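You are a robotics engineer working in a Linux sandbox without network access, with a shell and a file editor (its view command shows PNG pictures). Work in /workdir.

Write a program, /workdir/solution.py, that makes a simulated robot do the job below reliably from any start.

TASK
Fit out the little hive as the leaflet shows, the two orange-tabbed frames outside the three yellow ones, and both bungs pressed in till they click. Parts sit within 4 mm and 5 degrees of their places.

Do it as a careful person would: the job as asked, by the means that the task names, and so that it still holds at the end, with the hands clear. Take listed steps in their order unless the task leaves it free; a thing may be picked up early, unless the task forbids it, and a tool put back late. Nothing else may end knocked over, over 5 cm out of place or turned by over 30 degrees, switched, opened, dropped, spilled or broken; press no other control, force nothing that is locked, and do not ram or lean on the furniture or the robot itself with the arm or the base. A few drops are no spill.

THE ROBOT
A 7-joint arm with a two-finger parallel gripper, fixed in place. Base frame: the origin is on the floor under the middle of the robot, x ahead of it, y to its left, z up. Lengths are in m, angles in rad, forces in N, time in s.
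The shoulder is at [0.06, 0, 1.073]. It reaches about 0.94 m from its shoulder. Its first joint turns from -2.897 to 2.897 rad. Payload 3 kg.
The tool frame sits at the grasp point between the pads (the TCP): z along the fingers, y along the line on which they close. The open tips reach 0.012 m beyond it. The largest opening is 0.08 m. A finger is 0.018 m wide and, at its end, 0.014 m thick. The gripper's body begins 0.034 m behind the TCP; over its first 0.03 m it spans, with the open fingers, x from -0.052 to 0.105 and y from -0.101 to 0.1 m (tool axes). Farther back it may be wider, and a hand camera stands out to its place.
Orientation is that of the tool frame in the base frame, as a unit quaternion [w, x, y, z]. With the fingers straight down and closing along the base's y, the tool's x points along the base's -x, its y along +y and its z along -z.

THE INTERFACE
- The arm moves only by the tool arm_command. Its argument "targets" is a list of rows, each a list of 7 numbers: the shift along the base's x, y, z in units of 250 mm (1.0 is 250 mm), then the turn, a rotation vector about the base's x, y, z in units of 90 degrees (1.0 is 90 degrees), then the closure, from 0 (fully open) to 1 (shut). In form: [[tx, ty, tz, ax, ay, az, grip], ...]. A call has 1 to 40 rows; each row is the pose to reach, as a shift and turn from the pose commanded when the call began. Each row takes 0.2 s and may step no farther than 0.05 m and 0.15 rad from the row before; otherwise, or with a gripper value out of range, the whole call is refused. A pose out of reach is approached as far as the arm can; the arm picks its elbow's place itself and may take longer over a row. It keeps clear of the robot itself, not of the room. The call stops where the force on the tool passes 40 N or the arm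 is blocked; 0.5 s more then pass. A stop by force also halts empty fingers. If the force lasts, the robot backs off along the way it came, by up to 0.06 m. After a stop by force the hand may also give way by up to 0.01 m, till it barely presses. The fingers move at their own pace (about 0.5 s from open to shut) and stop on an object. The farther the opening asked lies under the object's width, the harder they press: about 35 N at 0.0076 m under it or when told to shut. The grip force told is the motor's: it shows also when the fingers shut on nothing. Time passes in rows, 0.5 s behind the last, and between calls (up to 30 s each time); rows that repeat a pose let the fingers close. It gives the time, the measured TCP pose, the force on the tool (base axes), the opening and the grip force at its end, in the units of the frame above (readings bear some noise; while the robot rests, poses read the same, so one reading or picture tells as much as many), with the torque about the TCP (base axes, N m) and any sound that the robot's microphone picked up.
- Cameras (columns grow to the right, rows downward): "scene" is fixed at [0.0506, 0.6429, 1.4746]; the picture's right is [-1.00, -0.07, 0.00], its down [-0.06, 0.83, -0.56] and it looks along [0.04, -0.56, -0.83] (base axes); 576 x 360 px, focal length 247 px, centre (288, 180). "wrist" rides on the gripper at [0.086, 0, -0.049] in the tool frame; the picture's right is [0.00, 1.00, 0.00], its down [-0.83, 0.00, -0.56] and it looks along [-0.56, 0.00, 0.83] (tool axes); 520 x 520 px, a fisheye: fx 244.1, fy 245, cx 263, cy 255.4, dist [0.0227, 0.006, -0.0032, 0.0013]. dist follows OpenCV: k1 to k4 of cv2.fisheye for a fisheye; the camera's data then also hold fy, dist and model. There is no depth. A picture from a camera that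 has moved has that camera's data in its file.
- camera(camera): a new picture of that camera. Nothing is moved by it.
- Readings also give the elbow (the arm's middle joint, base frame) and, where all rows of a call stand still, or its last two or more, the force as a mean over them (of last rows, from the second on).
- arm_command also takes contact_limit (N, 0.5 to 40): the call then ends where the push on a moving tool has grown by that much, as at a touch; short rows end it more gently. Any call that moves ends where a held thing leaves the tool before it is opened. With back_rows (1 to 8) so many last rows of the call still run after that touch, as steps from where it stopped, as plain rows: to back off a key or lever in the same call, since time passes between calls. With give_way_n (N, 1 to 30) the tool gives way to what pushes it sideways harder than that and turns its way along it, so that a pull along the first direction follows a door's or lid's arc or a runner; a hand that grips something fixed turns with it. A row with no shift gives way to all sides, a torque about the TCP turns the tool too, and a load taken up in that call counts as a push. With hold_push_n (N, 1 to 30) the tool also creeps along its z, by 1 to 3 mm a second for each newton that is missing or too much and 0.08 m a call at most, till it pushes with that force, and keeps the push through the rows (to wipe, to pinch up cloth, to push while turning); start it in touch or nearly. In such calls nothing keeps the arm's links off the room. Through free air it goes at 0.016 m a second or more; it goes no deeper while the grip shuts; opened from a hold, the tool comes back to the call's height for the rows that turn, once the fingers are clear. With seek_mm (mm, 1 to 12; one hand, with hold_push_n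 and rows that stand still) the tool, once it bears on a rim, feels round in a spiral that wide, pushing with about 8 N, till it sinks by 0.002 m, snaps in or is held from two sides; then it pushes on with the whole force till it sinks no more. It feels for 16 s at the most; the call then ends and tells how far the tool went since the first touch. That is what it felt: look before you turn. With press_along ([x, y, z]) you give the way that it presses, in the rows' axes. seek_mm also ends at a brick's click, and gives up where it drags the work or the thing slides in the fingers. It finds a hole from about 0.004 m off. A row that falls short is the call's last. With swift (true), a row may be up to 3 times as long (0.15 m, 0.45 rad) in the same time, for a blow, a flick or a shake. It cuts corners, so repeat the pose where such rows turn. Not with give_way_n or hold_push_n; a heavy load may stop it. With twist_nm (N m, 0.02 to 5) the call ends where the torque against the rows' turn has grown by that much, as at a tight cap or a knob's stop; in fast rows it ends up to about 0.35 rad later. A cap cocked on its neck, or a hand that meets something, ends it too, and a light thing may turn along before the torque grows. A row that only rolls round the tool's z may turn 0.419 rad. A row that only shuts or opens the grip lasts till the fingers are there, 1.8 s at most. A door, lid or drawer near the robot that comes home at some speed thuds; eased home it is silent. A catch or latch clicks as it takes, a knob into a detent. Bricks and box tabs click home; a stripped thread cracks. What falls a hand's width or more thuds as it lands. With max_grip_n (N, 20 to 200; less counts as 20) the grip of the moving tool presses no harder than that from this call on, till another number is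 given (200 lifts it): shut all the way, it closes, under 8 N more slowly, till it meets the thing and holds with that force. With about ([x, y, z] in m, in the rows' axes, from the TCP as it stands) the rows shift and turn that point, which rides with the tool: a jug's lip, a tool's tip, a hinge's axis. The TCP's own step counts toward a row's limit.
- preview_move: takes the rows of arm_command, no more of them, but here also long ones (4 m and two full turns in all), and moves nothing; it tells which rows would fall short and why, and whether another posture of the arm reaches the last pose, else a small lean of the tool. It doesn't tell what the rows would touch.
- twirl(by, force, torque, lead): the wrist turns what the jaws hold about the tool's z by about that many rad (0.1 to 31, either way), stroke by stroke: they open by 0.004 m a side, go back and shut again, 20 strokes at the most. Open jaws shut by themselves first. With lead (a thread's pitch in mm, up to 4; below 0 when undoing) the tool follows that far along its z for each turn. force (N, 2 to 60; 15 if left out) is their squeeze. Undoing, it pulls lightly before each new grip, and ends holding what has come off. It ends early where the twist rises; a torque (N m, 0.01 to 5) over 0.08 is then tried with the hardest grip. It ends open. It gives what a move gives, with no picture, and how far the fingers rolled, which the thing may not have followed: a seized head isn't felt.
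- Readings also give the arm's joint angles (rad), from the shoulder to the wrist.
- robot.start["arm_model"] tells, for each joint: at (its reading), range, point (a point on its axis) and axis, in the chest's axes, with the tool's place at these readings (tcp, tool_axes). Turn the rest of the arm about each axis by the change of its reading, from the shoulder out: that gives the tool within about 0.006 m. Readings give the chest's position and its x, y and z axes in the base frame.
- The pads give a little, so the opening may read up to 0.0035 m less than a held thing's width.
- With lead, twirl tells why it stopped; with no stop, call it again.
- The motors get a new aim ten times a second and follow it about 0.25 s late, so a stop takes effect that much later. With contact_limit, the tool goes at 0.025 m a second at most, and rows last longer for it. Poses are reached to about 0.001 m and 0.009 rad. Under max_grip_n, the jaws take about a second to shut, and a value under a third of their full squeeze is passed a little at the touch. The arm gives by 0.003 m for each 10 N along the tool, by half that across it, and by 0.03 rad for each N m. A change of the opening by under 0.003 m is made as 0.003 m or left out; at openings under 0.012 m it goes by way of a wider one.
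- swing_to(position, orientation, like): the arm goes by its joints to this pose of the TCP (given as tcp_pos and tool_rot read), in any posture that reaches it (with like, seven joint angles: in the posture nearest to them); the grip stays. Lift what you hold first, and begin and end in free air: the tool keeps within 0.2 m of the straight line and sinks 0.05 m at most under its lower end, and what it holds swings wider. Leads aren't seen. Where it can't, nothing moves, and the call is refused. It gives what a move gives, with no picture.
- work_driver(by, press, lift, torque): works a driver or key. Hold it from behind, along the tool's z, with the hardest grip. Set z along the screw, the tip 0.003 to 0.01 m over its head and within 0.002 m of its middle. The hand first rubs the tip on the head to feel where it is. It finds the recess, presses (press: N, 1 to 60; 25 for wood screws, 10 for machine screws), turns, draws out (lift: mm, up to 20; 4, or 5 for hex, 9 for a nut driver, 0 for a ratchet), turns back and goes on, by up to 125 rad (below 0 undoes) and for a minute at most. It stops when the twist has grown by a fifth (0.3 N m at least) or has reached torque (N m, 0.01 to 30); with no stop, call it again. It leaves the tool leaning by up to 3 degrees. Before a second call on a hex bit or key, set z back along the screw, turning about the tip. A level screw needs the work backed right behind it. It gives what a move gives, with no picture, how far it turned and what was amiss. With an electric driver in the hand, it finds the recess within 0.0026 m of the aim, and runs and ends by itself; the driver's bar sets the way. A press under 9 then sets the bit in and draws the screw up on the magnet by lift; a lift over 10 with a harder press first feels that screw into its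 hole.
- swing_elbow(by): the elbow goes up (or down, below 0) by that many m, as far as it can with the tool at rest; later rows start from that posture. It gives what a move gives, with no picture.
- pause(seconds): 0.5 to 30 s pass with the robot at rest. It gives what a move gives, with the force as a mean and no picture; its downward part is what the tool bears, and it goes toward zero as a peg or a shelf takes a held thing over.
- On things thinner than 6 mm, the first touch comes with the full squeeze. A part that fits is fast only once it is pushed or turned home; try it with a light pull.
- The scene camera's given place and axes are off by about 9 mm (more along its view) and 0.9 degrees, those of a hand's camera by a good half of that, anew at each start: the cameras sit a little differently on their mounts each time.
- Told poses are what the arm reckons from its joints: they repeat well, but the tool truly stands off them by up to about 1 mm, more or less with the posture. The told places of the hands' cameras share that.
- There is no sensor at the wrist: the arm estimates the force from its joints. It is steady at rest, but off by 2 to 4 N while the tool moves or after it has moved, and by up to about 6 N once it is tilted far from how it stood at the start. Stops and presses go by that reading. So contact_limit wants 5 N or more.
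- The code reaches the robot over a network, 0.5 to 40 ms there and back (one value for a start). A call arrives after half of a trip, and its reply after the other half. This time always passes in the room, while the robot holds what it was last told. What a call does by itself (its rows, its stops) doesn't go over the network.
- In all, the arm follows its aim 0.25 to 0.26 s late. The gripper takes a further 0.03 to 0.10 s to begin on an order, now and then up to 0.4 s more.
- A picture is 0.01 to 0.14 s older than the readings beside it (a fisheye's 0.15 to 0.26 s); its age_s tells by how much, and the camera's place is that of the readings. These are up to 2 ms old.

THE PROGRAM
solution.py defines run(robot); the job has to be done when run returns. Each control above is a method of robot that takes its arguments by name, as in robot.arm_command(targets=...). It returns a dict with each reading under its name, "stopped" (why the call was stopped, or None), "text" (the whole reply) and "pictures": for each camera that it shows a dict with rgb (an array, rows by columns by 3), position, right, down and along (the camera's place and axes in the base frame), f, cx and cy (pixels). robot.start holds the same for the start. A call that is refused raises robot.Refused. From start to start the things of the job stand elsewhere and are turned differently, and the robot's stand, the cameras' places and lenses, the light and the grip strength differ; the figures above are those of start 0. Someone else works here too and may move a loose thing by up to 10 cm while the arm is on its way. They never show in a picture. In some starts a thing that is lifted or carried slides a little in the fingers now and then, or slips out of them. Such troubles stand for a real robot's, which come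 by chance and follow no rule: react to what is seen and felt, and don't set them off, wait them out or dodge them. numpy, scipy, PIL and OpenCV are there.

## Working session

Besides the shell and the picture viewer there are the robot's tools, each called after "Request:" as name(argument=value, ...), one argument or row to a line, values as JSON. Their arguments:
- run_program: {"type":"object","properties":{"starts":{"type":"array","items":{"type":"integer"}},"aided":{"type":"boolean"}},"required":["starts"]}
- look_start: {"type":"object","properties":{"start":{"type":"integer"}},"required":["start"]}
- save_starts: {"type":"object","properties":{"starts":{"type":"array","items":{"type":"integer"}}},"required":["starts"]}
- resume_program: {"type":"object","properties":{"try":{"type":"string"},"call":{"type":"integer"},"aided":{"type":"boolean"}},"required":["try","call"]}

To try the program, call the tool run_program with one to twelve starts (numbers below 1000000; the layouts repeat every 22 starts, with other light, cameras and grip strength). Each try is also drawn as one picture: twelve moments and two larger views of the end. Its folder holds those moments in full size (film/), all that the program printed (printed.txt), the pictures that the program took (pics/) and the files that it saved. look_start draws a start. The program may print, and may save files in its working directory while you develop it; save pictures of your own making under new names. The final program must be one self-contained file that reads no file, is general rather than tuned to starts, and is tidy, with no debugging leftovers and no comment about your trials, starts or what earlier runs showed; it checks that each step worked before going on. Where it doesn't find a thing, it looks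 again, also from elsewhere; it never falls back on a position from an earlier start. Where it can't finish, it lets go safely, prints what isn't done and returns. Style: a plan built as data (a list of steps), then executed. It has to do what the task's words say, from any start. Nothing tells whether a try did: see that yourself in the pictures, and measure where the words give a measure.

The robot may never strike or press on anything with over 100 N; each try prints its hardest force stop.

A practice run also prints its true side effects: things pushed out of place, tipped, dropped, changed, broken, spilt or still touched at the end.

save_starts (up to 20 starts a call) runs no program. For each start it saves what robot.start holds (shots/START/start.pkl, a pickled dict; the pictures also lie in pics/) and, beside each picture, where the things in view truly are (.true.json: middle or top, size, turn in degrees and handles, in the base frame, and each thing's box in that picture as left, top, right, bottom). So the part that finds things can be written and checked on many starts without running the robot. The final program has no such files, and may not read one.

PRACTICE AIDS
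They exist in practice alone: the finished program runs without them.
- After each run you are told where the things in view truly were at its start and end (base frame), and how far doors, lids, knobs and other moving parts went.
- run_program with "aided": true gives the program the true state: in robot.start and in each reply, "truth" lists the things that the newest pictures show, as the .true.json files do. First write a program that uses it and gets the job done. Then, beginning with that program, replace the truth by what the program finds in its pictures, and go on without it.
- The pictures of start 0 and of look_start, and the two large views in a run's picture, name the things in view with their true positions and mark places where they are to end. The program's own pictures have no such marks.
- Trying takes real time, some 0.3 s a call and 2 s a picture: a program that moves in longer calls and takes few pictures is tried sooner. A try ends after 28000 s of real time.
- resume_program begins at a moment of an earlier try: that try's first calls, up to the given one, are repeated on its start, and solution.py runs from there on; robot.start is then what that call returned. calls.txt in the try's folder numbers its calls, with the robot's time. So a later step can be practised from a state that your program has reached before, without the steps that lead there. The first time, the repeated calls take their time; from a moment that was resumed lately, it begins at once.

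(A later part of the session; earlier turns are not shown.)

```bash
cd /workdir; cat src/e_arm.py src/f_bench.py
```

```text
# ---------------------------------------------------------------- the arm

DOWN = turn(y=np.pi)


def raised(pose, by):
    return shift(z=by) @ pose


def lean_and_yaw(tool):
    """The tool's orientation as a turn about the vertical, followed by a lean (a rotation vector)."""
    axis = np.cross((0, 0, -1), tool[:3, 2])
    lean = unit(axis) * np.arctan2(np.linalg.norm(axis), -tool[2, 2])
    return lean, heading(turn(*-lean) @ tool @ DOWN)


class Reach:
    """The arm's geometry: tells which poses of the tool it reaches with room to spare."""

    def __init__(self, start):
        model, chest = start["arm_model"], np.array(start["chest position"])
        self.zero = np.array(model["at"])
        self.points, self.axes = np.array(model["point"]) + chest, unit(np.array(model["axis"]))
        self.tcp = np.array(model["tcp"]) + chest
        self.turned = Rotation.from_matrix(np.array(model["tool_axes"]).T).as_matrix()
        self.low, self.high = (np.array(model["range"]) + (0.12, -0.12)).T
        self.low[3] = 0.68
        self.shoulder = self.points[0]

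    def radius(self, points):
        return np.linalg.norm((points - self.shoulder)[..., :2], axis=-1)

    def azimuth(self, points):
        return np.arctan2(points[..., 1] - self.shoulder[1], points[..., 0] - self.shoulder[0])

    def _forward(self, joints):
        turned, moved = np.eye(3)[None], np.zeros((1, 3))
        points, axes = np.zeros((2, len(joints), 7, 3))
        for i, (point, axis, angle) in enumerate(zip(self.points, self.axes, (joints - self.zero).T)):
            points[:, i], axes[:, i] = turned @ point + moved, turned @ axis
            turned = turned @ Rotation.from_rotvec(angle[:, None] * axis).as_matrix()
            moved = points[:, i] - turned @ point
        return turned @ self.tcp + moved, turned @ self.turned, points, axes

    def wrists(self, joints):
        return self._forward(joints)[2][:, 5]

    def solve(self, tools):
        """Joint angles for each pose, with the elbow up, and whether they reach it."""
        tools = np.array(tools).reshape(-1, 4, 4)
        joints = np.tile([0, 0.5, 0, 1.7, 0, 0.9, 0], (len(tools), 1))
        joints[:, 0] = self.azimuth(tools[:, :3, 3] - 0.2 * tools[:, :3, 2])
        joints[:, 6] = joints[:, 0] - [lean_and_yaw(tool)[1] for tool in tools]
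        for step in range(24):
            tcp, turned, points, axes = self._forward(joints)
            twist = Rotation.from_matrix(tools[:, :3, :3] @ turned.transpose(0, 2, 1)).as_rotvec()
            miss = np.c_[tools[:, :3, 3] - tcp, 0.3 * twist]
            jacobian = np.concatenate([np.cross(axes, tcp[:, None] - points), 0.3 * axes], 2)
            square = jacobian.transpose(0, 2, 1) @ jacobian + 2e-4 * np.eye(6)
            change = (jacobian @ np.linalg.solve(square, miss[..., None]))[..., 0]
            joints += change / np.maximum(1, np.abs(change).max(1, keepdims=True) / 0.4)
            joints[:, 2] *= 0.8 if step < 14 else 1
            joints[:, :6] = np.clip(joints[:, :6], self.low[:6], self.high[:6])
        middle = (self.low[6] + self.high[6]) / 2
        joints[:, 6] = middle + wrap(joints[:, 6] - middle)
        return joints, (np.abs(miss).max(1) < 0.7 * MM) & (np.abs(joints[:, 6] - middle) < self.high[6] - middle)


class Arm:
    """Moves the tool through poses of the base frame."""

    def __init__(self, robot):
        self.robot, self.reach = robot, Reach(robot.start)
        self.asked, self.clicked = 0.08, False
        self._note(robot.start)

    def _note(self, reply):
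        self.reply = reply
        w, *xyz = reply["tool_rot"]
        self.tool = shift(*reply["tcp_pos"])
        self.tool[:3, :3] = Rotation.from_quat([*xyz, w]).as_matrix()
        self.opening, self.joints = reply["gripper_width"], np.array(reply["joint angles"])
        self.clicked |= any(line.startswith("heard") and ("snap" in line or "click" in line)
                            for line in reply.get("text", "").splitlines())

    def run(self, poses, **options):
        """Go through the poses, one each row.  False if something stopped the arm."""
        for first in range(0, len(poses), 40):
            start = poses[first - 1] if first else self.tool
            rows = [[*((pose - start)[:3, 3] / 0.25), *(rotvec(pose @ inv(start)) / (np.pi / 2)), 1 - self.asked / 0.08]
                    for pose in poses[first:first + 40]]
            self._note(self.robot.arm_command(targets=np.round(rows, 5).tolist(), **options))
            if self.reply["stopped"] or "heard" in self.reply["text"]: log("   stop:", self.reply["stopped"], [l for l in self.reply["text"].splitlines() if "heard" in l], self.reply["force"], self.reply["wrist_torque"]) #DEV
            if self.reply["stopped"]:
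                return False
        return True

    def line(self, start, goal, step, spin=None):
        """Poses on the way to the goal, eased at both ends."""
        (lean_a, yaw_a), (lean_b, yaw_b) = lean_and_yaw(start), lean_and_yaw(goal)
        spin = wrap(yaw_b - yaw_a) if spin is None else spin + wrap(yaw_b - yaw_a - spin)
        way = (goal - start)[:3, 3]
        angle = abs(spin) + np.linalg.norm(lean_b - lean_a)
        count = int(1.25 * max(np.linalg.norm(way) / step, angle / min(0.14, 4.5 * step))) + 1
        speeds = np.clip(np.minimum(np.arange(count) + 1, count - np.arange(count)) / (0.2 * count + 1), 0, 1)
        return [shift(*(start[:3, 3] + t * way)) @ turn(*(lean_a + t * (lean_b - lean_a))) @ turn(z=yaw_a + t * spin) @ DOWN
                for t in np.cumsum(speeds) / speeds.sum()]

    def spin_to(self, goal):
        """How far the tool turns about the vertical on its way to the goal, given the wrist's range."""
        swing = self.reach.azimuth(goal[:3, 3]) - self.reach.azimuth(self.tool[:3, 3])
        return swing - (self.reach.solve([goal])[0][0, 6] - self.joints[6])

    def move(self, goal, step=0.03, rest=0):
        return self.run(self.line(self.tool, goal, step) + [goal] * rest)

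    def travel(self, goal, level, load, step):
        """Up, across and down to the goal.  On the way across, the load (points of the tool's frame) is above the level."""
        spin = self.spin_to(goal)
        hang = max(-(load @ pose[2, :3]).min() for pose in [self.tool, *self.line(self.tool, goal, 0.1, spin)])
        up, over = (raised(pose, max(0, level + hang - pose[2, 3])) for pose in (self.tool, goal))
        return self.run(self.line(self.tool, up, step) + self.line(up, over, step, spin)
                        + self.line(over, goal, step) + [goal] * 2)

    def swing(self, goal):
        """Go by the joints, into the posture that Reach plans with, if the robot will."""
        *xyz, w = Rotation.from_matrix(goal[:3, :3]).as_quat().tolist()
        try:
            self._note(self.robot.swing_to(position=goal[:3, 3].tolist(), orientation=[w, *xyz],
                                           like=self.reach.solve([goal])[0][0].tolist()))
        except self.robot.Refused as refusal:
            print(f"No swing: {refusal}")

    def settle(self, goal):
        """Go to a pose close by, exactly."""
        for _ in range(2):
            distance, angle = apart(self.tool, goal)
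            if distance < 0.3 * MM and angle < 0.2 * DEG:
                break
            if not self.move(goal, 0.01, rest=1):
                return False
        return True

    def feel(self, goal, limit=7.0, step=4 * MM):
        """Go straight to the goal, but stop at a touch.  Returns the distance left."""
        start, way = self.tool, (goal - self.tool)[:3, 3]
        count = int(np.linalg.norm(way) / step) + 1
        twist = rotvec(goal @ inv(start))
        self.run([shift(*(start[:3, 3] + t * way)) @ turn(*(t * twist)) @ shift(*-start[:3, 3]) @ start
                  for t in np.arange(1, count + 1) / count], contact_limit=limit)
        return max(0.0, (goal - self.tool)[:3, 3] @ unit(way))

    def lower(self, goal, gently):
        """Feel down to a goal below, the last stretch slowly.  Returns the height left."""
        above = raised(goal, gently)
        if self.tool[2, 3] < above[2, 3] + 5 * MM or self.feel(above, 8.0, 4.5 * MM) < 2 * MM:
            self.feel(goal, 7.0, 2 * MM)
        return self.tool[2, 3] - goal[2, 3]

    def press(self):
        """Push straight down till it clicks."""
        for force in (27.0, 33.0):
            if not self.clicked:
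                self.feel(raised(self.tool, -24 * MM), force, 1.5 * MM)

    def set_opening(self, opening):
        self.asked = min(opening, 0.08)
        self.run([self.tool] * 4)


# ---------------------------------------------------------------- what is on the bench

KIT = {"hive": 1, "crown board": 1, "roof": 1, "orange frame": 2, "yellow frame": 3, "grid": 1,
       "feeder": 1, "float": 1, "bung": 2, "holder": 1, "gate": 1}
HANGING = ("orange frame", "yellow frame", "grid")
RACK_PITCH = 38
WORK_AREA = np.array([(0.3, -0.42), (0.98, 0.8)])
BENCH_HEIGHT = 0.74
SWING_SAG = 40 * MM
# Where the tool goes to overlook the bench: x, y, height over the bench, yaw and lean away from the camera.
OUTLOOKS = [(0.58, -0.2, 0.3, -20, 20), (0.62, 0.0, 0.3, 0, 15), (0.74, -0.08, 0.3, 150, 10),
            (0.7, 0.26, 0.32, 175, 10), (0.56, 0.42, 0.28, 100, 15), (0.55, 0.5, 0.28, 35, 10),
            (0.56, 0.28, 0.25, 10, -15), (0.6, 0.24, 0.28, -70, 35), (0.52, 0.12, 0.24, -70, 10)]
MORE_OUTLOOKS = [(0.5, -0.3, 0.22, -90, 20), (0.76, -0.24, 0.25, 90, 15), (0.76, 0.1, 0.27, 170, 20),
                 (0.64, 0.42, 0.28, 150, 10), (0.48, 0.6, 0.24, 60, 20), (0.45, 0.3, 0.22, 30, 25)]


class Trouble(Exception):
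    """Something did not go as meant; the message says what."""


@dataclass(eq=False)
class Thing:
    name: str
    pose: np.ndarray
    fitted: bool = False

    @property
    def kind(self):
        return KINDS[self.name]

    @property
    def shape(self):
        return self.kind.shape

    @property
    def big(self):
        return self.shape.radius > 0.12

    @property
    def middle(self):
        return apply(self.pose, self.shape.middle)


def gap(one, two, enough=15 * MM):
    """The clearance between two placed shapes, as far as it matters; below zero where they overlap."""
    (a, pose_a), (b, pose_b) = one, two
    least = enough
    if np.linalg.norm(apply(pose_a, a.middle) - apply(pose_b, b.middle)) < a.radius + b.radius + enough:
        b_in_a = inv(pose_a) @ pose_b
        corners = apply(b_in_a, b.corners)
        if (corners.min(0) < a.high + enough).all() and (corners.max(0) > a.low - enough).all():
            for shape, points in ((a, apply(b_in_a, b.outline)), (b, apply(inv(b_in_a), a.corners))):
                points = points[((points > shape.low - enough) & (points < shape.high + enough)).all(1)]
                least = min(least, shape.distance(points).min(initial=enough))
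    return least


def clearance(parts, others):
    return min([gap(part, other) for part in parts for other in others], default=1.0)


class Bench:
    """The things on the bench, and the looking that keeps their poses true."""

    def __init__(self, arm):
        self.arm = arm
        self.things = []
        self.mount = np.zeros(6)
        self.table, self.table_rgb = BENCH_HEIGHT, None
        self.ground, self.view = None, None
        self.held, self.in_hand = None, None

    def named(self, name):
        return [thing for thing in self.things if thing.name == name]

    @property
    def hive(self):
        return self.named("hive")[0]

    def others(self, *leave_out):
        return [(thing.shape, thing.pose) for thing in self.things if thing not in leave_out]

    def level(self, *leave_out):
        """The height above which there is free air."""
        return max([apply(pose, shape.corners)[:, 2].max() for shape, pose in self.others(*leave_out)]
                   + [self.table + HIVE.high[2]]) + 20 * MM

    def room(self, parts, *leave_out):
        """The clearance of placed shapes to the things."""
        return clearance(parts, self.others(*leave_out))

    def over_table(self, parts):
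        return min(apply(pose, shape.corners)[:, 2].min() for shape, pose in parts) - self.table

    def on_ground(self, shape, pose, overhang=0.0):
        """Whether the shape stands within the part of the bench that was seen to bear things."""
        return (apply(pose, shape.corners)[:, :2] @ self.ground[:, :2].T + self.ground[:, 2]).max() < overhang

    def whole(self, thing):
        """The thing and all that goes along with it."""
        return [thing] + [part for part in self.things if part.fitted and thing is self.hive]

    def moved(self, thing, pose):
        change = pose @ inv(thing.pose)
        for part in self.whole(thing):
            part.pose = change @ part.pose

    def outline(self):
        """The corners of the hand and of what it holds, in the tool's frame."""
        parts = hand_parts(np.eye(4), 0.08) + ([(self.held.shape, self.in_hand)] if self.held else [])
        return np.vstack([apply(pose, shape.corners) for shape, pose in parts])

    def above(self, tool, spare=0.0):
        """The pose straight above this one from which the hand and its load can travel."""
        return raised(tool, max(0, self.level() + spare - apply(tool, self.outline())[:, 2].min()))

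    def go_to(self, tool, exactly=True):
        """Travel above all things.  The empty hand swings, which keeps the arm's posture tidy."""
        arm = self.arm
        far = apart(arm.tool, tool)[0] > 0.12 or abs(arm.spin_to(tool)) > 1 or abs(arm.joints[2]) > 0.6
        for swing in (far and not self.held, True):
            if swing:
                if self.above(arm.tool, SWING_SAG)[2, 3] > arm.tool[2, 3] + 5 * MM:
                    arm.move(self.above(arm.tool, SWING_SAG), 0.045)
                arm.swing(self.above(tool, SWING_SAG))
            if not arm.travel(tool, self.level(), self.outline(), 0.03 if self.held else 0.045):
                raise Trouble(arm.reply["stopped"])
            distance, angle = apart(arm.tool, tool)
            if not exactly or distance < 8 * MM and angle < 4 * DEG:
                return
            log("   SHORT", distance / MM, angle / DEG, arm.joints) #DEV
        raise Trouble("the arm does not get there")

    def look(self):
        picture = self.arm.robot.camera(camera="wrist")["pictures"]["wrist"]
        self.view = View(picture, self.arm.tool, self.arm.opening, self.mount)
        if self.held:
            self.view.load = [(self.held.shape, self.find_in_hand(self.view))]
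        return self.view

    def find_in_hand(self, view):
        """The pose of the held thing, which may have slid or swung in the fingers."""
        guess = view.tool @ self.in_hand
        usual = np.array([1.5 * DEG, 4 * DEG, 2 * DEG, 2.5 * MM, 0.8 * MM, 2.5 * MM])
        fits = [fit(self.held.shape, guess, [view], view.tool, usual * wider) for wider in (1, (1, 4, 1, 3, 1, 3))]
        pose, share = fits[int(fits[1][1] > fits[0][1] + 0.05)]
        log("   in hand", [round(float(q), 2) for _, q in fits], off(view.tool, pose @ inv(self.in_hand))) #DEV
        if share > 0.3:
            change = inv(view.tool) @ pose @ inv(self.in_hand)
            if abs(change[0, 3]) < self.held.kind.vague:
                change[0, 3] = 0
            self.in_hand = change @ self.in_hand
        return view.tool @ self.in_hand

    def screens(self, thing):
        return self.others(thing, self.held)

    def look_at(self, thing, upright=False, unlike=()):
        """Go to where the camera tells the thing's pose best, and look.

        upright: its height is wanted too.  unlike: views from whose places to keep away.
        """
        places = [self.above(shift(*thing.middle) @ turn(z=yaw) @ shift(x=back) @ DOWN)
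                  for yaw in np.arange(12) * np.pi / 6 for back in (0.03, -0.04, -0.1)]

        def doubt(tool):
            seen = Edges(thing.shape, thing.pose, self.view.imagined(tool), self.screens(thing), 1)
            slopes = seen.jacobian(shift(*thing.middle))[:, 2:5 + upright] / (thing.shape.radius, 1, 1, 1)[:3 + upright]
            way = np.linalg.norm(tool[:3, 3] - self.arm.tool[:3, 3]) + 0.1 * abs(self.arm.spin_to(tool))
            return np.sqrt(np.trace(np.linalg.inv(slopes.T @ slopes + np.eye(3 + upright)))) * (1 + way)

        places = [place for place, reached in zip(places, self.arm.reach.solve(places)[1]) if reached
                  and all(np.linalg.norm(view.imagined(place).eye - view.eye) > 60 * MM for view in unlike)]
        if places:
            self.go_to(min(places, key=doubt))
        return self.look()

    def look_around(self, thing):
        """Views of the thing from two opposite sides, so that the camera's errors cancel."""
        pairs = [[self.above(shift(*thing.middle) @ turn(z=heading(thing.pose) + yaw + side) @ shift(x=back) @ DOWN, 20 * MM)
                  for side in (0, np.pi)] for yaw in np.array([0, 20, -20, 45, -45, 90]) * DEG for back in (0, 0.04)]
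        pair = next((pair for pair in pairs if self.arm.reach.solve(pair)[1].all()), None)
        if pair is None:
            first = self.look_at(thing)
            return [first, self.look_at(thing, unlike=[first])]
        return [self.look_from(tool) for tool in sorted(pair, key=lambda tool: abs(self.arm.spin_to(tool)))]

    def look_over(self, spot):
        """Views of the surroundings of a spot from four sides."""
        reach = self.arm.reach
        spot = reach.shoulder + (spot - reach.shoulder) * np.clip(reach.radius(spot), 0.45, 0.72) / reach.radius(spot)
        places = [self.above(shift(*spot[:2], self.table + 0.22) @ turn(z=reach.azimuth(spot) + yaw) @ DOWN)
                  for yaw in np.array([-135, -45, 45, 135]) * DEG]
        places.sort(key=self.arm.spin_to, reverse=bool(self.arm.joints[6] < 0))
        return [self.look_from(tool) for tool in places]

    def look_from(self, tool):
        self.go_to(tool, exactly=False)
        return self.look()

    def confirm(self, thing, views, astray=4 * MM, slack=0.0):
        """Whether the thing is seen close to where it is thought to be.  Its pose is corrected if off by over the slack."""
        others = self.screens(thing)
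        askew = 0 if thing.kind.round and abs(thing.pose[2, 2]) > 0.99 else min(6 * DEG, astray / thing.shape.radius)
        pose, edges = fit_standing(thing.shape, thing.pose, views, others, astray, askew)
        colour = self.colour(thing.kind, pose, views, others)
        log("   confirm", thing.name, edges, colour, off(thing.pose, pose)) #DEV
        seen = edges > 0.35 and edges * colour > 0.15 or thing.big and edges > 0.6
        if seen and not thing.kind.same(pose, thing.pose, slack, slack / thing.shape.radius):
            self.moved(thing, pose)
        return seen

    def overlook(self, outlooks):
        return [self.look_from(self.above(shift(x, y, self.table + height) @ turn(z=yaw * DEG) @ turn(y=lean * DEG) @ DOWN))
                for x, y, height, yaw, lean in outlooks]

    def survey(self):
        """Calibrate the camera and find everything."""
        views = self.overlook(OUTLOOKS)
        self.take_stock(views)
        if self.missing():
            self.find_missing(views + self.overlook(MORE_OUTLOOKS))
        if not self.named("hive"):
            raise Trouble("the hive is not to be seen")
        self.place_rack()
        feet = np.vstack([apply(pose, shape.corners)[:, :2] for shape, pose in self.others()])
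        self.ground = ConvexHull(feet).equations

    def place_rack(self):
        """The rack is told by what hangs in it."""
        hanging = np.array([thing.pose for thing in self.things if thing.name in HANGING])
        if len(hanging):
            yaw = np.angle(np.exp(2j * np.arctan2(hanging[:, 1, 1], hanging[:, 0, 1])).sum()) / 2
            places = apply(turn(z=-yaw), hanging[:, :3, 3])
            middle = np.median(places[:, 0]), (places[:, 1].min() + places[:, 1].max()) / 2, self.table
            self.things.append(Thing("rack", turn(z=yaw) @ shift(*middle)))

    def take_stock(self, views):
        self.mount = mount_from_features(views)
        for view in views:
            view.set_mount(self.mount)
        spots = np.array([(x, y, self.table) for x in np.arange(0.5, 0.85, 0.01) for y in np.arange(-0.15, 0.45, 0.01)])
        self.table_rgb = np.median(np.vstack([v.sample(v.pixels(spots[v.shows(spots)])[None])[0] for v in views]), 0)
        self.find_missing(views, ["hive"])
        if self.things:
            hive = self.hive
            hive.pose = fit(HIVE, hive.pose, views, hive.pose, (0, 0, DEG, 2 * MM, 2 * MM, 6 * MM))[0]
            self.table = hive.pose[2, 3]
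            self.find_missing(views, ["crown board", "roof"])
            self.mount, poses = mount_from_edges(views, self.mount, self.others())
            for thing, pose in zip(self.things, poses):
                thing.pose = pose
            self.table = hive.pose[2, 3]
        self.find_missing(views)

    def missing(self):
        return [name for name, count in KIT.items() if len(self.named(name)) < count]

    def find_missing(self, views, names=None, area=WORK_AREA, fallen=False):
        for name in names or self.missing():
            kind, wanted = KINDS[name], KIT[name] - len(self.named(name))
            screens = [(HIVE_BLOCK, hive.pose) for hive in self.named("hive")]
            rests = kind.rests + (kind.fallen if fallen else [])
            guesses = likely_poses(kind, rests, views, self.table, self.table_rgb, area, screens, 3 + 2 * wanted)
            if name == "grid":
                guesses = [frame.pose @ at(side * RACK_PITCH, 0, -6) for frame in self.things
                           if frame.name in HANGING for side in (-1, 1)] or guesses
            found = sorted((self.judge(name, pose, views) for pose in guesses), key=lambda pair: -pair[0])
            log(name, np.array([q for q, _ in found])) #DEV
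            for quality, pose in found:
                if quality > 0.2 and len(self.named(name)) < KIT[name] and self.room([(kind.shape, pose)]) > -3 * MM \
                        and not any(kind.same(pose, twin.pose, 15 * MM, np.pi) for twin in self.named(name)):
                    self.things.append(Thing(name, self.facing(pose, views) if name == "hive" else pose))

    def judge(self, name, pose, views, *leave_out):
        """Fit a resting thing of that name near the pose.  Returns how well it is seen there, and the pose."""
        kind, others = KINDS[name], self.others(*leave_out)
        others = [other for other in others if gap(other, (kind.shape, pose)) > -6 * MM]
        middle = apply(pose, kind.shape.middle)
        views = sorted(views, key=lambda v: -len(visible_edges(kind.shape, pose, v, others)) / np.linalg.norm(v.eye - middle))[:4]
        askew = 0 if kind.round and abs(pose[2, 2]) > 0.99 else 6 * DEG
        pose, edges = fit_standing(kind.shape, pose, views, others, 6 * MM, askew)
        return edges * self.colour(kind, pose, views, others), pose

    def colour(self, kind, pose, views, others):
        return min(colour_share(kind.shape, pose, views, self.table_rgb, others, [c]) for c in kind.colours)

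    def facing(self, pose, views):
        """Of the hive's two ways round, the one whose landing board and label are there."""
        def evidence(way):
            front = colour_share(HIVE_FRONT, way, views, self.table_rgb, [(HIVE_BLOCK, way)])
            way, edges = fit_standing(HIVE, way, views, (), 2 * MM, DEG)
            return edges + 0.3 * front, way
        return max(map(evidence, (pose, pose @ turn(z=np.pi))), key=lambda pair: pair[0])[1]

    def find_again(self, thing):
        """Look for a thing that is not where it was: close by first, then all over the bench."""
        spot, name = thing.middle, thing.name
        whole, before = self.whole(thing), thing.pose
        self.things = [other for other in self.things if other not in whole]
        places = [self.above(shift(*spot) @ turn(z=yaw) @ shift(x=0.02, z=0.2) @ DOWN) for yaw in np.arange(6) * np.pi / 3]
        joints, reached = self.arm.reach.solve(places)
        views, count = [], len(self.things)
        for k in sorted(np.flatnonzero(reached), key=lambda k: joints[k, 6])[::2] if not self.held else ():
            self.go_to(places[k])
            views.append(self.look())
        if views:
            self.find_missing(views, [name], np.array([spot[:2] - 0.2, spot[:2] + 0.2]), fallen=True)
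        for outlooks in (OUTLOOKS, MORE_OUTLOOKS):
            if len(self.things) == count:
                views += self.overlook(outlooks)
                self.find_missing(views, [name], fallen=True)
        found = self.things[count:]
        self.things[count:] = whole
        if not found:
            raise Trouble(f"the {name} is not to be seen")
        self.moved(thing, found[0].pose)
        log("   found again", name, off(before, thing.pose)) #DEV
```

```bash
cd /workdir; cat src/g_planner.py src/h_job.py src/i_plan.py
```

```text
# ---------------------------------------------------------------- choosing grips and spots

STEEPEST = 62 * DEG
WRIST_RADIUS = 85 * MM
RISES = np.array([0, 7, 16, 30, 50, 80, 120]) * MM
MARGINS = np.array([8, 5, 3, 1.8, 1]) * MM


@dataclass
class Way:
    """How a thing gets to a goal: the grip, the opening to take it with, and its pose when it is let go.

    drag: it stays on the table.  final: the goal is its seat.
    """
    grip: Grip
    opening: float
    goal: np.ndarray
    cost: float
    drag: bool = False
    final: bool = False


def lean_of(tool):
    return np.arccos(np.clip(-tool[2, 2], -1, 1))


def between(a, b, share):
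    return shift(*(a[:3, 3] + share * (b - a)[:3, 3])) @ turn(*(share * rotvec(b @ inv(a)))) @ shift(*-a[:3, 3]) @ a


class Planner:
    """Works out, on the models alone, what the hand can do."""

    def __init__(self, bench):
        self.bench, self.reach = bench, bench.arm.reach

    def possible(self, pose, grips):
        """The grips on a thing in that pose that come from above and keep the hand off the table."""
        return [grip for grip in grips if lean_of(pose @ grip.pose) < STEEPEST
                and self.bench.over_table(hand_parts(pose @ grip.pose, grip.width + 6 * MM)) > 0.8 * MM]

    def reachable(self, thing, pairs):
        """For each (pose, grip), whether the arm gets there, and straight up from there till all is clear."""
        level = self.bench.level(thing)
        tools = [raised(pose @ grip.pose, rise) for pose, grip in pairs
                 for rise in (0, max(level - apply(pose, thing.shape.corners)[:, 2].min(), 50 * MM))]
        if not tools:
            return []
        joints, reached = self.reach.solve(tools)
        wrists = self.reach.wrists(joints)
        for shape, pose in self.bench.others(thing):
            reached &= shape.distance(apply(inv(pose), wrists)) > WRIST_RADIUS
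        return (reached & (wrists[:, 2] > self.bench.table + WRIST_RADIUS)).reshape(-1, 2).all(1)

    def opening(self, thing, pose, grip, margins=MARGINS):
        """The widest opening with which the hand gets straight down to the grip, or None."""
        path = [raised(pose @ grip.pose, rise) for rise in RISES]
        own = [(thing.shape, pose)]
        if any(self.bench.room([(PALM, tool)], thing) < 2 * MM or clearance([(PALM, tool)], own) < MM for tool in path):
            return None
        for margin in margins:
            opening = min(grip.width + 2 * margin, 0.08)
            fingers = [finger for tool in path for finger in hand_parts(tool, opening)[1:]]
            if self.bench.room(fingers, thing) > margin / 3 - 0.9 * MM and clearance(fingers, own) > -0.1 * MM:
                return opening
        return None

    def best(self, thing, start, goals, grips, spare=0.25, most_spin=7.0):
        """The best way from the start to one of the goals, each given as (pose, cost); None if there is none."""
        grips = self.possible(start, grips)
        grips = list(itertools.compress(grips, self.reachable(thing, [(start, grip) for grip in grips])))
        options = sorted(((grip.cost + cost + lean_of(start @ grip.pose) ** 2 + 3 * lean_of(goal @ grip.pose) ** 2, goal, grip)
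                          for goal, cost in goals for grip in self.possible(goal, grips)), key=lambda option: option[0])
        best, openings = None, {}
        for first in range(0, len(options), 60):
            batch = options[first:first + 60]
            for cost, goal, grip in itertools.compress(batch, self.reachable(thing, [option[1:] for option in batch])):
                if best and best.cost < cost + spare:
                    return best
                if grip not in openings:
                    openings[grip] = self.opening(thing, start, grip)
                if openings[grip] and self.opening(thing, goal, grip, MARGINS[-1:]):
                    spin = np.ptp(self.reach.solve([start @ grip.pose, goal @ grip.pose])[0][:, 6])
                    cost += 0.03 * spin + 0.04 * (2 * MARGINS[0] + grip.width - openings[grip]) / MM
                    if spin < most_spin and (not best or cost < best.cost):
                        best = Way(grip, openings[grip], goal, cost)
        return best

    def usable(self, thing, poses, grips, most=None):
        """The grips with which the hand can hold the thing in one of these poses."""
        pairs = [(pose, grip) for pose in poses for grip in self.possible(pose, grips)]
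        found = []
        for pose, grip in itertools.compress(pairs, self.reachable(thing, pairs)):
            if grip not in found and self.opening(thing, pose, grip, MARGINS[-1:]):
                found.append(grip)
                if len(found) == most:
                    break
        return found

    def seats(self, step, base):
        """The poses in which the step's part may be let go, each with a cost."""
        return [(raised(base @ step.seat @ turn(x=step.slant) @ twin, fall), fall / 0.02)
                for twin in KINDS[step.part].twins for fall in np.arange(step.fall, -MM, -2.5 * MM)]

    def upright(self, step, grips):
        """The grips with which the step's part can be put in without the hand leaning too far."""
        return [grip for grip in grips if grip.square and lean_of(step.seat @ grip.pose) < step.lean]

    def next_move(self, thing, step):
        """The way to the thing's seat, or else to a spot from which it can be taken anew."""
        seats = self.seats(step, self.bench.named(step.base)[0].pose)
        square = [grip for grip in thing.kind.grips if grip.square]
        way = self.best(thing, thing.pose, seats, self.upright(step, square))
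        if way:
            way.final = True
            return way
        now = self.usable(thing, [thing.pose], thing.kind.grips)
        then = self.usable(thing, [seat for seat, _ in seats], self.upright(step, square))
        for _ in range(2):
            way = self.halfway(thing, now, then) if now and then else None
            if way:
                return way
            rests = [raised(rest, self.bench.table) for rest in thing.kind.rests]
            then = [grip for rest in rests if self.possible(rest, then) for grip in self.possible(rest, square)
                    if grip not in now]
        return None

    def halfway(self, thing, now, then):
        """The way to a free spot where the thing is put with one of the first grips and taken with one of the second."""
        ways = []
        for rest in thing.kind.rests:
            rest = raised(rest, self.bench.table)
            put, take = self.possible(rest, now), self.possible(rest, then)
            for cost, spot in self.spots(thing, rest) if put and take else ():
                free = [grip for grip in self.likeliest(spot, take) if self.bench.room([(PALM, spot @ grip.pose)], thing) > 8 * MM]
                onward = free and self.best(thing, spot, [(spot, 0)], free)
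                way = onward and self.to_spot(thing, spot, self.likeliest(spot, put))
                if way:
                    way.cost += cost + onward.cost
                    ways.append(way)
                    if len(ways) % 8 == 0:
                        break
        return min(ways, key=lambda way: way.cost, default=None)

    def likeliest(self, pose, grips):
        return sorted(grips, key=lambda grip: grip.cost + lean_of(pose @ grip.pose) ** 2)[:16]

    def to_spot(self, thing, spot, grips):
        """The way to a spot on the table.  Big things are dragged there if nothing is in their path."""
        if thing.big:
            path = [between(thing.pose, spot, share) for share in np.linspace(0, 1, 9)]
            whole = self.bench.whole(thing)
            least = min(self.bench.room([(thing.shape, thing.pose)], *whole) - MM, 4 * MM)
            if self.bench.room([(thing.shape, pose) for pose in path], *whole) > least:
                planner = self.supposing({part: raised(part.pose, -1) for part in whole if part is not thing})
                way = planner.best(thing, thing.pose, [(spot, 0)], grips, most_spin=2.8)
                if way and all(self.bench.room([(PALM, pose @ way.grip.pose)], *whole) > 2 * MM for pose in path):
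                    way.drag = True
                    return way
            return None
        return self.best(thing, thing.pose, [(spot, 0)], [grip for grip in grips if grip.square])

    def spots(self, thing, rest, most=2500):
        """Poses in this rest with room around them, each with a cost: the freest and nearest first."""
        bench, big = self.bench, thing.big
        others = bench.others(*bench.whole(thing))
        grid = np.stack(np.meshgrid(*[np.arange(low, high, 0.02) for low, high in WORK_AREA.T], [0.0]), -1).reshape(-1, 3)
        grid = grid[self.reach.radius(grid) > 0.42]
        taken = cKDTree(np.vstack([apply(pose, shape.face)[::3, :2] for shape, pose in others]))
        free, way = taken.query(grid[:, :2])[0], np.linalg.norm((grid - thing.middle)[:, :2], axis=1)
        far = np.maximum(self.reach.radius(grid) - 0.7, 0)
        costs = 5 * way + 3 * far if big else way + 3 * far - 6 * np.minimum(free, 0.15)
        yaws = np.array([0, 15, -15, 30, -30, 50, -50, 70, -70, 90, -90] if big else range(-180, 180, 30)) * DEG
        order = [(cost + abs(yaw) * (0.6 if big else 0.03), k, yaw)
                 for k, cost in enumerate(costs) if free[k] > 0.045 and (way[k] < 0.25 or not big) for yaw in yaws]
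        for cost, k, yaw in sorted(order):
            spot = shift(*grid[k]) @ turn(z=heading(thing.pose) + yaw) @ rest
            if bench.on_ground(thing.shape, spot, 10 * MM) and clearance([(thing.shape, spot)], others) > 10 * MM:
                yield cost, spot
                most -= 1
                if not most:
                    return

    def supposing(self, poses):
        """A planner for the bench with some things at other poses."""
        bench = copy.copy(self.bench)
        bench.things = [Thing(thing.name, poses[thing]) if thing in poses else thing for thing in bench.things]
        return Planner(bench)

    def hinders(self, hive, step, todo):
        """Whether the hive, at that pose, has the step's seat out of reach or is in the way of taking its part."""
        bench = self.bench
        poses = {thing: hive @ inv(bench.hive.pose) @ thing.pose for thing in bench.whole(bench.hive)}
        for earlier in todo[:todo.index(step) + 1]:
            thing = next((thing for thing in bench.named(earlier.part) if thing not in poses), None)
            base = next((poses[base] for base in bench.named(earlier.base) if base in poses), None)
            if thing is None or base is None:
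                return False
            if earlier is not step:
                poses[thing] = base @ earlier.seat
        planner, grips = self.supposing(poses), thing.kind.grips
        sources = [thing.pose] + [raised(rest, bench.table) for rest in thing.kind.rests]
        brought = [grip for pose in sources for grip in self.possible(pose, self.upright(step, grips))]
        if not planner.usable(thing, [seat for seat, _ in self.seats(step, base)], list(dict.fromkeys(brought)), 1):
            return True
        without = self.supposing({key: raised(pose, -1) for key, pose in poses.items()})
        return not planner.usable(thing, [thing.pose], grips, 1) and bool(without.usable(thing, [thing.pose], grips, 1))

    def hive_move(self, urgent, todo):
        """If the hive hinders an urgent step, the least move that cures it: best for all steps still to do."""
        hive = self.bench.hive
        hindered = [step for step in urgent if self.hinders(hive.pose, step, todo)]
        if not hindered:
            return None
        ways = []
        for _, spot in self.spots(hive, raised(hive.kind.rests[0], self.bench.table)):
            way = self.to_spot(hive, spot, hive.kind.grips)
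            if way and not any(self.hinders(spot, step, todo) for step in dict.fromkeys(hindered + urgent)):
                ways.append((sum(self.hinders(spot, step, todo) for step in todo), way))
                if ways[-1][0] == 0 or len(ways) == 12:
                    break
        return min(ways, key=lambda pair: pair[0], default=(0, None))[1]


# ---------------------------------------------------------------- doing a step

ATTEMPTS = 9
# Shifts in the seat's frame (mm) that are tried in turn while a part meets something on its way in.
NUDGES = [(0, 0), (0, 0), (0, 1.5), (0, -1.5), (1.8, 0), (-1.8, 0), (2, 2), (-2, -2), (2, -2), (-2, 2)]


class Job:
    """Takes, carries and fits the parts, and checks each of these."""

    def __init__(self, robot):
        self.arm = Arm(robot)
        self.bench = Bench(self.arm)
        self.planner = Planner(self.bench)
        self.way = self.origin = None

    def do(self, todo):
        """Carry out the first of the steps still to do."""
        step = todo[0]
        log("==", step.words, self.arm.reply["time_s"]) #DEV
        for _ in range(ATTEMPTS):
            thing, way = self.choose(todo)
            log("  way", thing.name, way.final, way.drag, lean_of(thing.pose @ way.grip.pose) / DEG, way.opening / MM, way.goal[:3, 3] / MM) #DEV
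            try:
                measured = way.final and step.blind
                if measured:
                    self.measure(self.bench.named(step.base)[0])
                    self.measure(thing)
                self.take(thing, way, 3 * MM if measured else 0)
                if way.final:
                    self.put_in(thing, way, step)
                    self.check(thing, step)
                    return
                if way.drag:
                    self.drag(thing, way.goal)
                else:
                    self.put_down(thing, way.goal)
                self.locate(thing)
            except Trouble as trouble:
                print(f"{step.words}: {trouble}")
                log("  TROUBLE", trouble) #DEV
                self.let_go()
                self.locate(thing)
        raise Trouble(f"no success in {ATTEMPTS} attempts")

    def choose(self, todo):
        """The next thing to move, and how.  The hive can only be moved until it is covered."""
        step, bench = todo[0], self.bench
        if not any(crown.fitted for crown in bench.named("crown board")):
            way = self.planner.hive_move(todo if step.part == "crown board" else [step], todo)
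            if way:
                return bench.hive, way
        loose = [thing for thing in bench.named(step.part) if not thing.fitted]
        ways = [(thing, way) for thing in loose for way in [self.planner.next_move(thing, step)] if way]
        if not ways:
            raise Trouble(f"there is no way to bring the {step.part} to its place" if loose else f"no {step.part} was found")
        return min(ways, key=lambda pair: (not pair[1].final, pair[1].cost))

    def locate(self, thing):
        if not self.bench.confirm(thing, [self.bench.look_at(thing)]):
            self.bench.find_again(thing)

    def measure(self, thing):
        if not self.bench.confirm(thing, self.bench.look_around(thing), 2.5 * MM):
            self.bench.find_again(thing)
            raise Trouble(f"the {thing.name} was not where it had been")

    def take(self, thing, way, slack):
        arm, bench, grip = self.arm, self.bench, way.grip
        arm.asked, planned = way.opening, thing.pose
        over = bench.above(raised(thing.pose @ grip.pose, 50 * MM))
        bench.go_to(over)
        if not bench.confirm(thing, [bench.look()], slack=slack):
            self.locate(thing)
        if not thing.kind.same(planned, thing.pose, 8 * MM, 8 * DEG):
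            raise Trouble(f"the {thing.name} is not where it was")
        thing.pose = thing.kind.nearest(thing.pose, planned)
        if apart(arm.tool, over)[0] > 5 * MM:
            bench.go_to(over)
        tool = thing.pose @ grip.pose
        arm.settle(raised(tool, arm.tool[2, 3] - tool[2, 3]))
        if arm.lower(tool, 25 * MM) > 3 * MM:
            log("   met at", off(tool, arm.tool), arm.reply["force"], arm.reply["wrist_torque"]) #DEV
            raise Trouble(f"the hand met something on its way to the {thing.name}")
        arm.set_opening(0.0 if grip.square else grip.width - 2.5 * MM)
        log("   grip", arm.opening / MM, arm.reply["grip_force"], off(tool, arm.tool)) #DEV
        if not -4.5 * MM < arm.opening - grip.width < 3 * MM:
            arm.set_opening(way.opening)
            raise Trouble(f"the fingers missed the {thing.name}")
        bench.held, bench.in_hand = thing, inv(grip.pose)
        self.way, self.origin = way, thing.pose

    def carry_over(self, goal):
        """Bring the held thing straight above the goal, and look at it there."""
        self.bench.go_to(self.bench.above(raised(goal @ inv(self.bench.in_hand), 20 * MM)))
        self.must_hold()
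        return self.bench.look()

    def must_hold(self):
        if self.arm.opening < self.way.grip.width - 5.5 * MM:
            raise Trouble(f"the {self.bench.held.name} slipped out of the fingers")

    def sink(self, goal, gently, beyond):
        """Lower the held thing to the goal, and a little beyond if it isn't borne there.  Returns the height left."""
        arm, tool = self.arm, goal @ inv(self.bench.in_hand)
        arm.settle(raised(tool, arm.tool[2, 3] - tool[2, 3]))
        left = arm.lower(raised(tool, -beyond), gently + beyond) - beyond
        self.must_hold()
        return left

    def release(self):
        """Open as far as there is room, and rise."""
        arm, bench, thing = self.arm, self.bench, self.bench.held
        grip = Grip(inv(bench.in_hand), self.way.grip.width, 0)
        bench.moved(thing, arm.tool @ bench.in_hand)
        bench.held = None
        arm.set_opening(self.planner.opening(thing, thing.pose, grip, MARGINS[1:]) or grip.width + 2.5 * MM)
        arm.move(raised(arm.tool, 25 * MM), 0.01)
        self.rise()

    def rise(self):
        self.arm.move(self.bench.above(self.arm.tool), rest=2)

    def put_down(self, thing, goal):
        self.carry_over(goal)
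        left = self.sink(goal, 15 * MM, 1.0 * MM)
        log("   put down", left / MM) #DEV
        if left > 6 * MM:
            raise Trouble(f"something is in the way of the {thing.name}")
        self.release()
        self.bench.moved(thing, goal)

    def drag(self, thing, goal):
        arm, start = self.arm, self.arm.tool
        tool = goal @ inv(thing.pose) @ start
        distance, angle = apart(start, tool)
        count = int(max(distance / (4.5 * MM), angle / (1.5 * DEG))) + 1
        path = [between(thing.pose, goal, share) @ inv(thing.pose) @ start for share in np.arange(1, count + 1) / count]
        arm.run(path + [tool] * 2, contact_limit=22.0)
        log("   dragged", off(tool, arm.tool), arm.reply["force"], arm.opening / MM) #DEV
        self.bench.in_hand = inv(start) @ thing.pose
        self.release()

    def put_in(self, thing, way, step):
        bench = self.bench
        base = bench.named(step.base)[0]
        seat = inv(base.pose) @ way.goal
        fall = (seat - step.seat)[2, 3]
        self.arm.clicked = False
        for nudge in NUDGES:
            view = self.carry_over(base.pose @ seat)
            if not step.blind and not self.sight(base, view):
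                continue
            goal = base.pose @ at(*nudge, 0) @ seat
            if bench.room(hand_parts(goal @ inv(bench.in_hand), way.grip.width - 2 * MM), thing) < -2.5 * MM:
                raise Trouble(f"the {thing.name} has shifted too far in the fingers")
            free = step.entry - fall + 4 * MM
            if step.aside and self.sink(raised(goal, free) @ shift(y=-step.aside), 0, 0) > 3 * MM:
                continue
            left = self.sink(goal, free, 0.0 if fall > MM else 2 * MM)
            log("   left", nudge, left / MM, self.arm.reply["force"], self.arm.reply["wrist_torque"]) #DEV
            if step.blind and left > 3 * MM: keep = bench.in_hand; bench.look(); log("   goal", goal[:3, 3] / MM, heading(goal) / DEG); bench.in_hand = keep #DEV
            if step.press and left < 10 * MM:
                self.arm.press()
                left = (self.arm.tool @ bench.in_hand - goal)[2, 3]
                log("   pressed", left / MM, self.arm.clicked) #DEV
            if left < 3 * MM or step.press and self.arm.clicked:
                return self.release()
        raise Trouble(f"the {thing.name} does not go in")

    def sight(self, base, view):
        """Correct the pose of what takes the part.  False if it had to be looked for."""
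        if self.bench.confirm(base, [view], 3 * MM):
            return True
        self.bench.find_again(self.bench.hive)
        return False

    def check(self, thing, step):
        """See that the part sits in its place; if the first look doesn't show that, look from the best place."""
        bench, kind, views = self.bench, thing.kind, []
        base = bench.named(step.base)[0]
        spread = np.array([1.5 * DEG, 1.5 * DEG, 1.5 * DEG * (not kind.round), 1.5 * MM, 1.5 * MM, 3 * MM])
        for from_here in (not step.fall, False):
            thing.pose = kind.nearest(base.pose @ step.seat, thing.pose)
            views.append(bench.look() if from_here else bench.look_at(thing, upright=True, unlike=views))
            if not step.blind:
                bench.confirm(base, views, 2 * MM)
            seat = kind.nearest(base.pose @ step.seat, thing.pose)
            thing.pose, share = fit(kind.shape, seat, views, seat @ shift(*kind.shape.middle), spread, bench.screens(thing))
            log("   check", share, off(seat, thing.pose)) #DEV
            sunk = np.clip((seat - thing.pose)[2, 3], 0, 3 * MM)
            if share > 0.35 and kind.same(raised(thing.pose, sunk), seat, 3.5 * MM, 4.5 * DEG):
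                thing.pose, thing.fitted = base.pose @ step.seat if kind.round else seat, True
                return
        raise Trouble(f"the {thing.name} does not sit in its place")

    def let_go(self):
        """Put back what the hand still holds, and rise."""
        arm, bench = self.arm, self.bench
        if bench.held and arm.opening > self.way.grip.width - 5.5 * MM:
            try:
                if not self.way.drag:
                    self.carry_over(self.origin)
                    self.sink(self.origin, 0.1, 1.0 * MM)
            except Trouble as trouble:
                print(trouble)
            self.release()
        elif bench.held:
            bench.held.pose = arm.tool @ bench.in_hand
            bench.held = None
        self.rise()

    def stand_clear(self):
        self.let_go()
        self.arm.asked = 0.08
        self.arm.move(raised(self.arm.tool, 50 * MM))


# ---------------------------------------------------------------- the job

@dataclass(eq=False)
class Step:
    """One part and its seat in the frame of the thing that takes it.

    entry: how high above its seat the part is free.  blind: the part hides its seat from the camera.
    lean: how far the hand may lean.  aside: how far the part keeps off the wall down to its entry.
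    slant: how it leans on its way in.  fall: how far it may slide home by itself.  press: it has to click.
    """
    words: str
    part: str
    base: str
    seat: np.ndarray
    entry: float
    blind: bool = False
    lean: float = 21 * DEG
    aside: float = 0.0
    slant: float = 0.0
    fall: float = 0.0
    press: bool = False


PLAN = [
    Step("orange frame in slot 1", "orange frame", "hive", at(-93, 0, 26), 82 * MM),
    Step("orange frame in slot 5", "orange frame", "hive", at(23, 0, 26), 82 * MM),
    Step("yellow frame in slot 2", "yellow frame", "hive", at(-64, 0, 26), 82 * MM),
    Step("yellow frame in slot 3", "yellow frame", "hive", at(-35, 0, 26), 82 * MM),
    Step("yellow frame in slot 4", "yellow frame", "hive", at(-6, 0, 26), 82 * MM),
    Step("grid beside the frames", "grid", "hive", at(47.5, 0, 20), 88 * MM),
    Step("feeder behind the grid", "feeder", "hive", at(83, 0, 68), 40 * MM),
    Step("float in the feeder", "float", "feeder", at(0, 0, 4), 38 * MM),
    Step("gate in front of the entrance", "gate", "hive", at(0, -70.3, 14), 39 * MM,
         lean=56 * DEG, aside=4 * MM, slant=2.5 * DEG, fall=20 * MM),
    Step("crown board on the hive", "crown board", "hive", at(0, 0, 122), 12 * MM, blind=True),
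    Step("first bung pressed in", "bung", "crown board", at(-70, 0, 1), 10 * MM, press=True),
    Step("second bung pressed in", "bung", "crown board", at(70, 0, 1), 10 * MM, press=True),
    Step("roof on top", "roof", "hive", at(0, 0, 118), 38 * MM, blind=True, lean=41 * DEG),
]


def run(robot):
    job = Job(robot)
    todo = list(PLAN)
    try:
        job.bench.survey()
        while todo:
            import pickle; pickle.dump(dict(things=[(t.name, t.pose, t.fitted) for t in job.bench.things], mount=job.bench.mount, table=job.bench.table, rgb=job.bench.table_rgb, ground=job.bench.ground, time=job.arm.reply["time_s"], asked=job.arm.asked, reach=job.arm.reach.__dict__), open(f"state{len(PLAN) - len(todo)}.pkl", "wb")) #DEV
            job.do(todo)
            todo.pop(0)
    except (Trouble, robot.Refused) as trouble:
        print(f"Stopped: {trouble}.  Not done: {'; '.join(step.words for step in todo)}.")
    job.stand_clear()
    if not todo:
        print("The hive is fitted out.")
```

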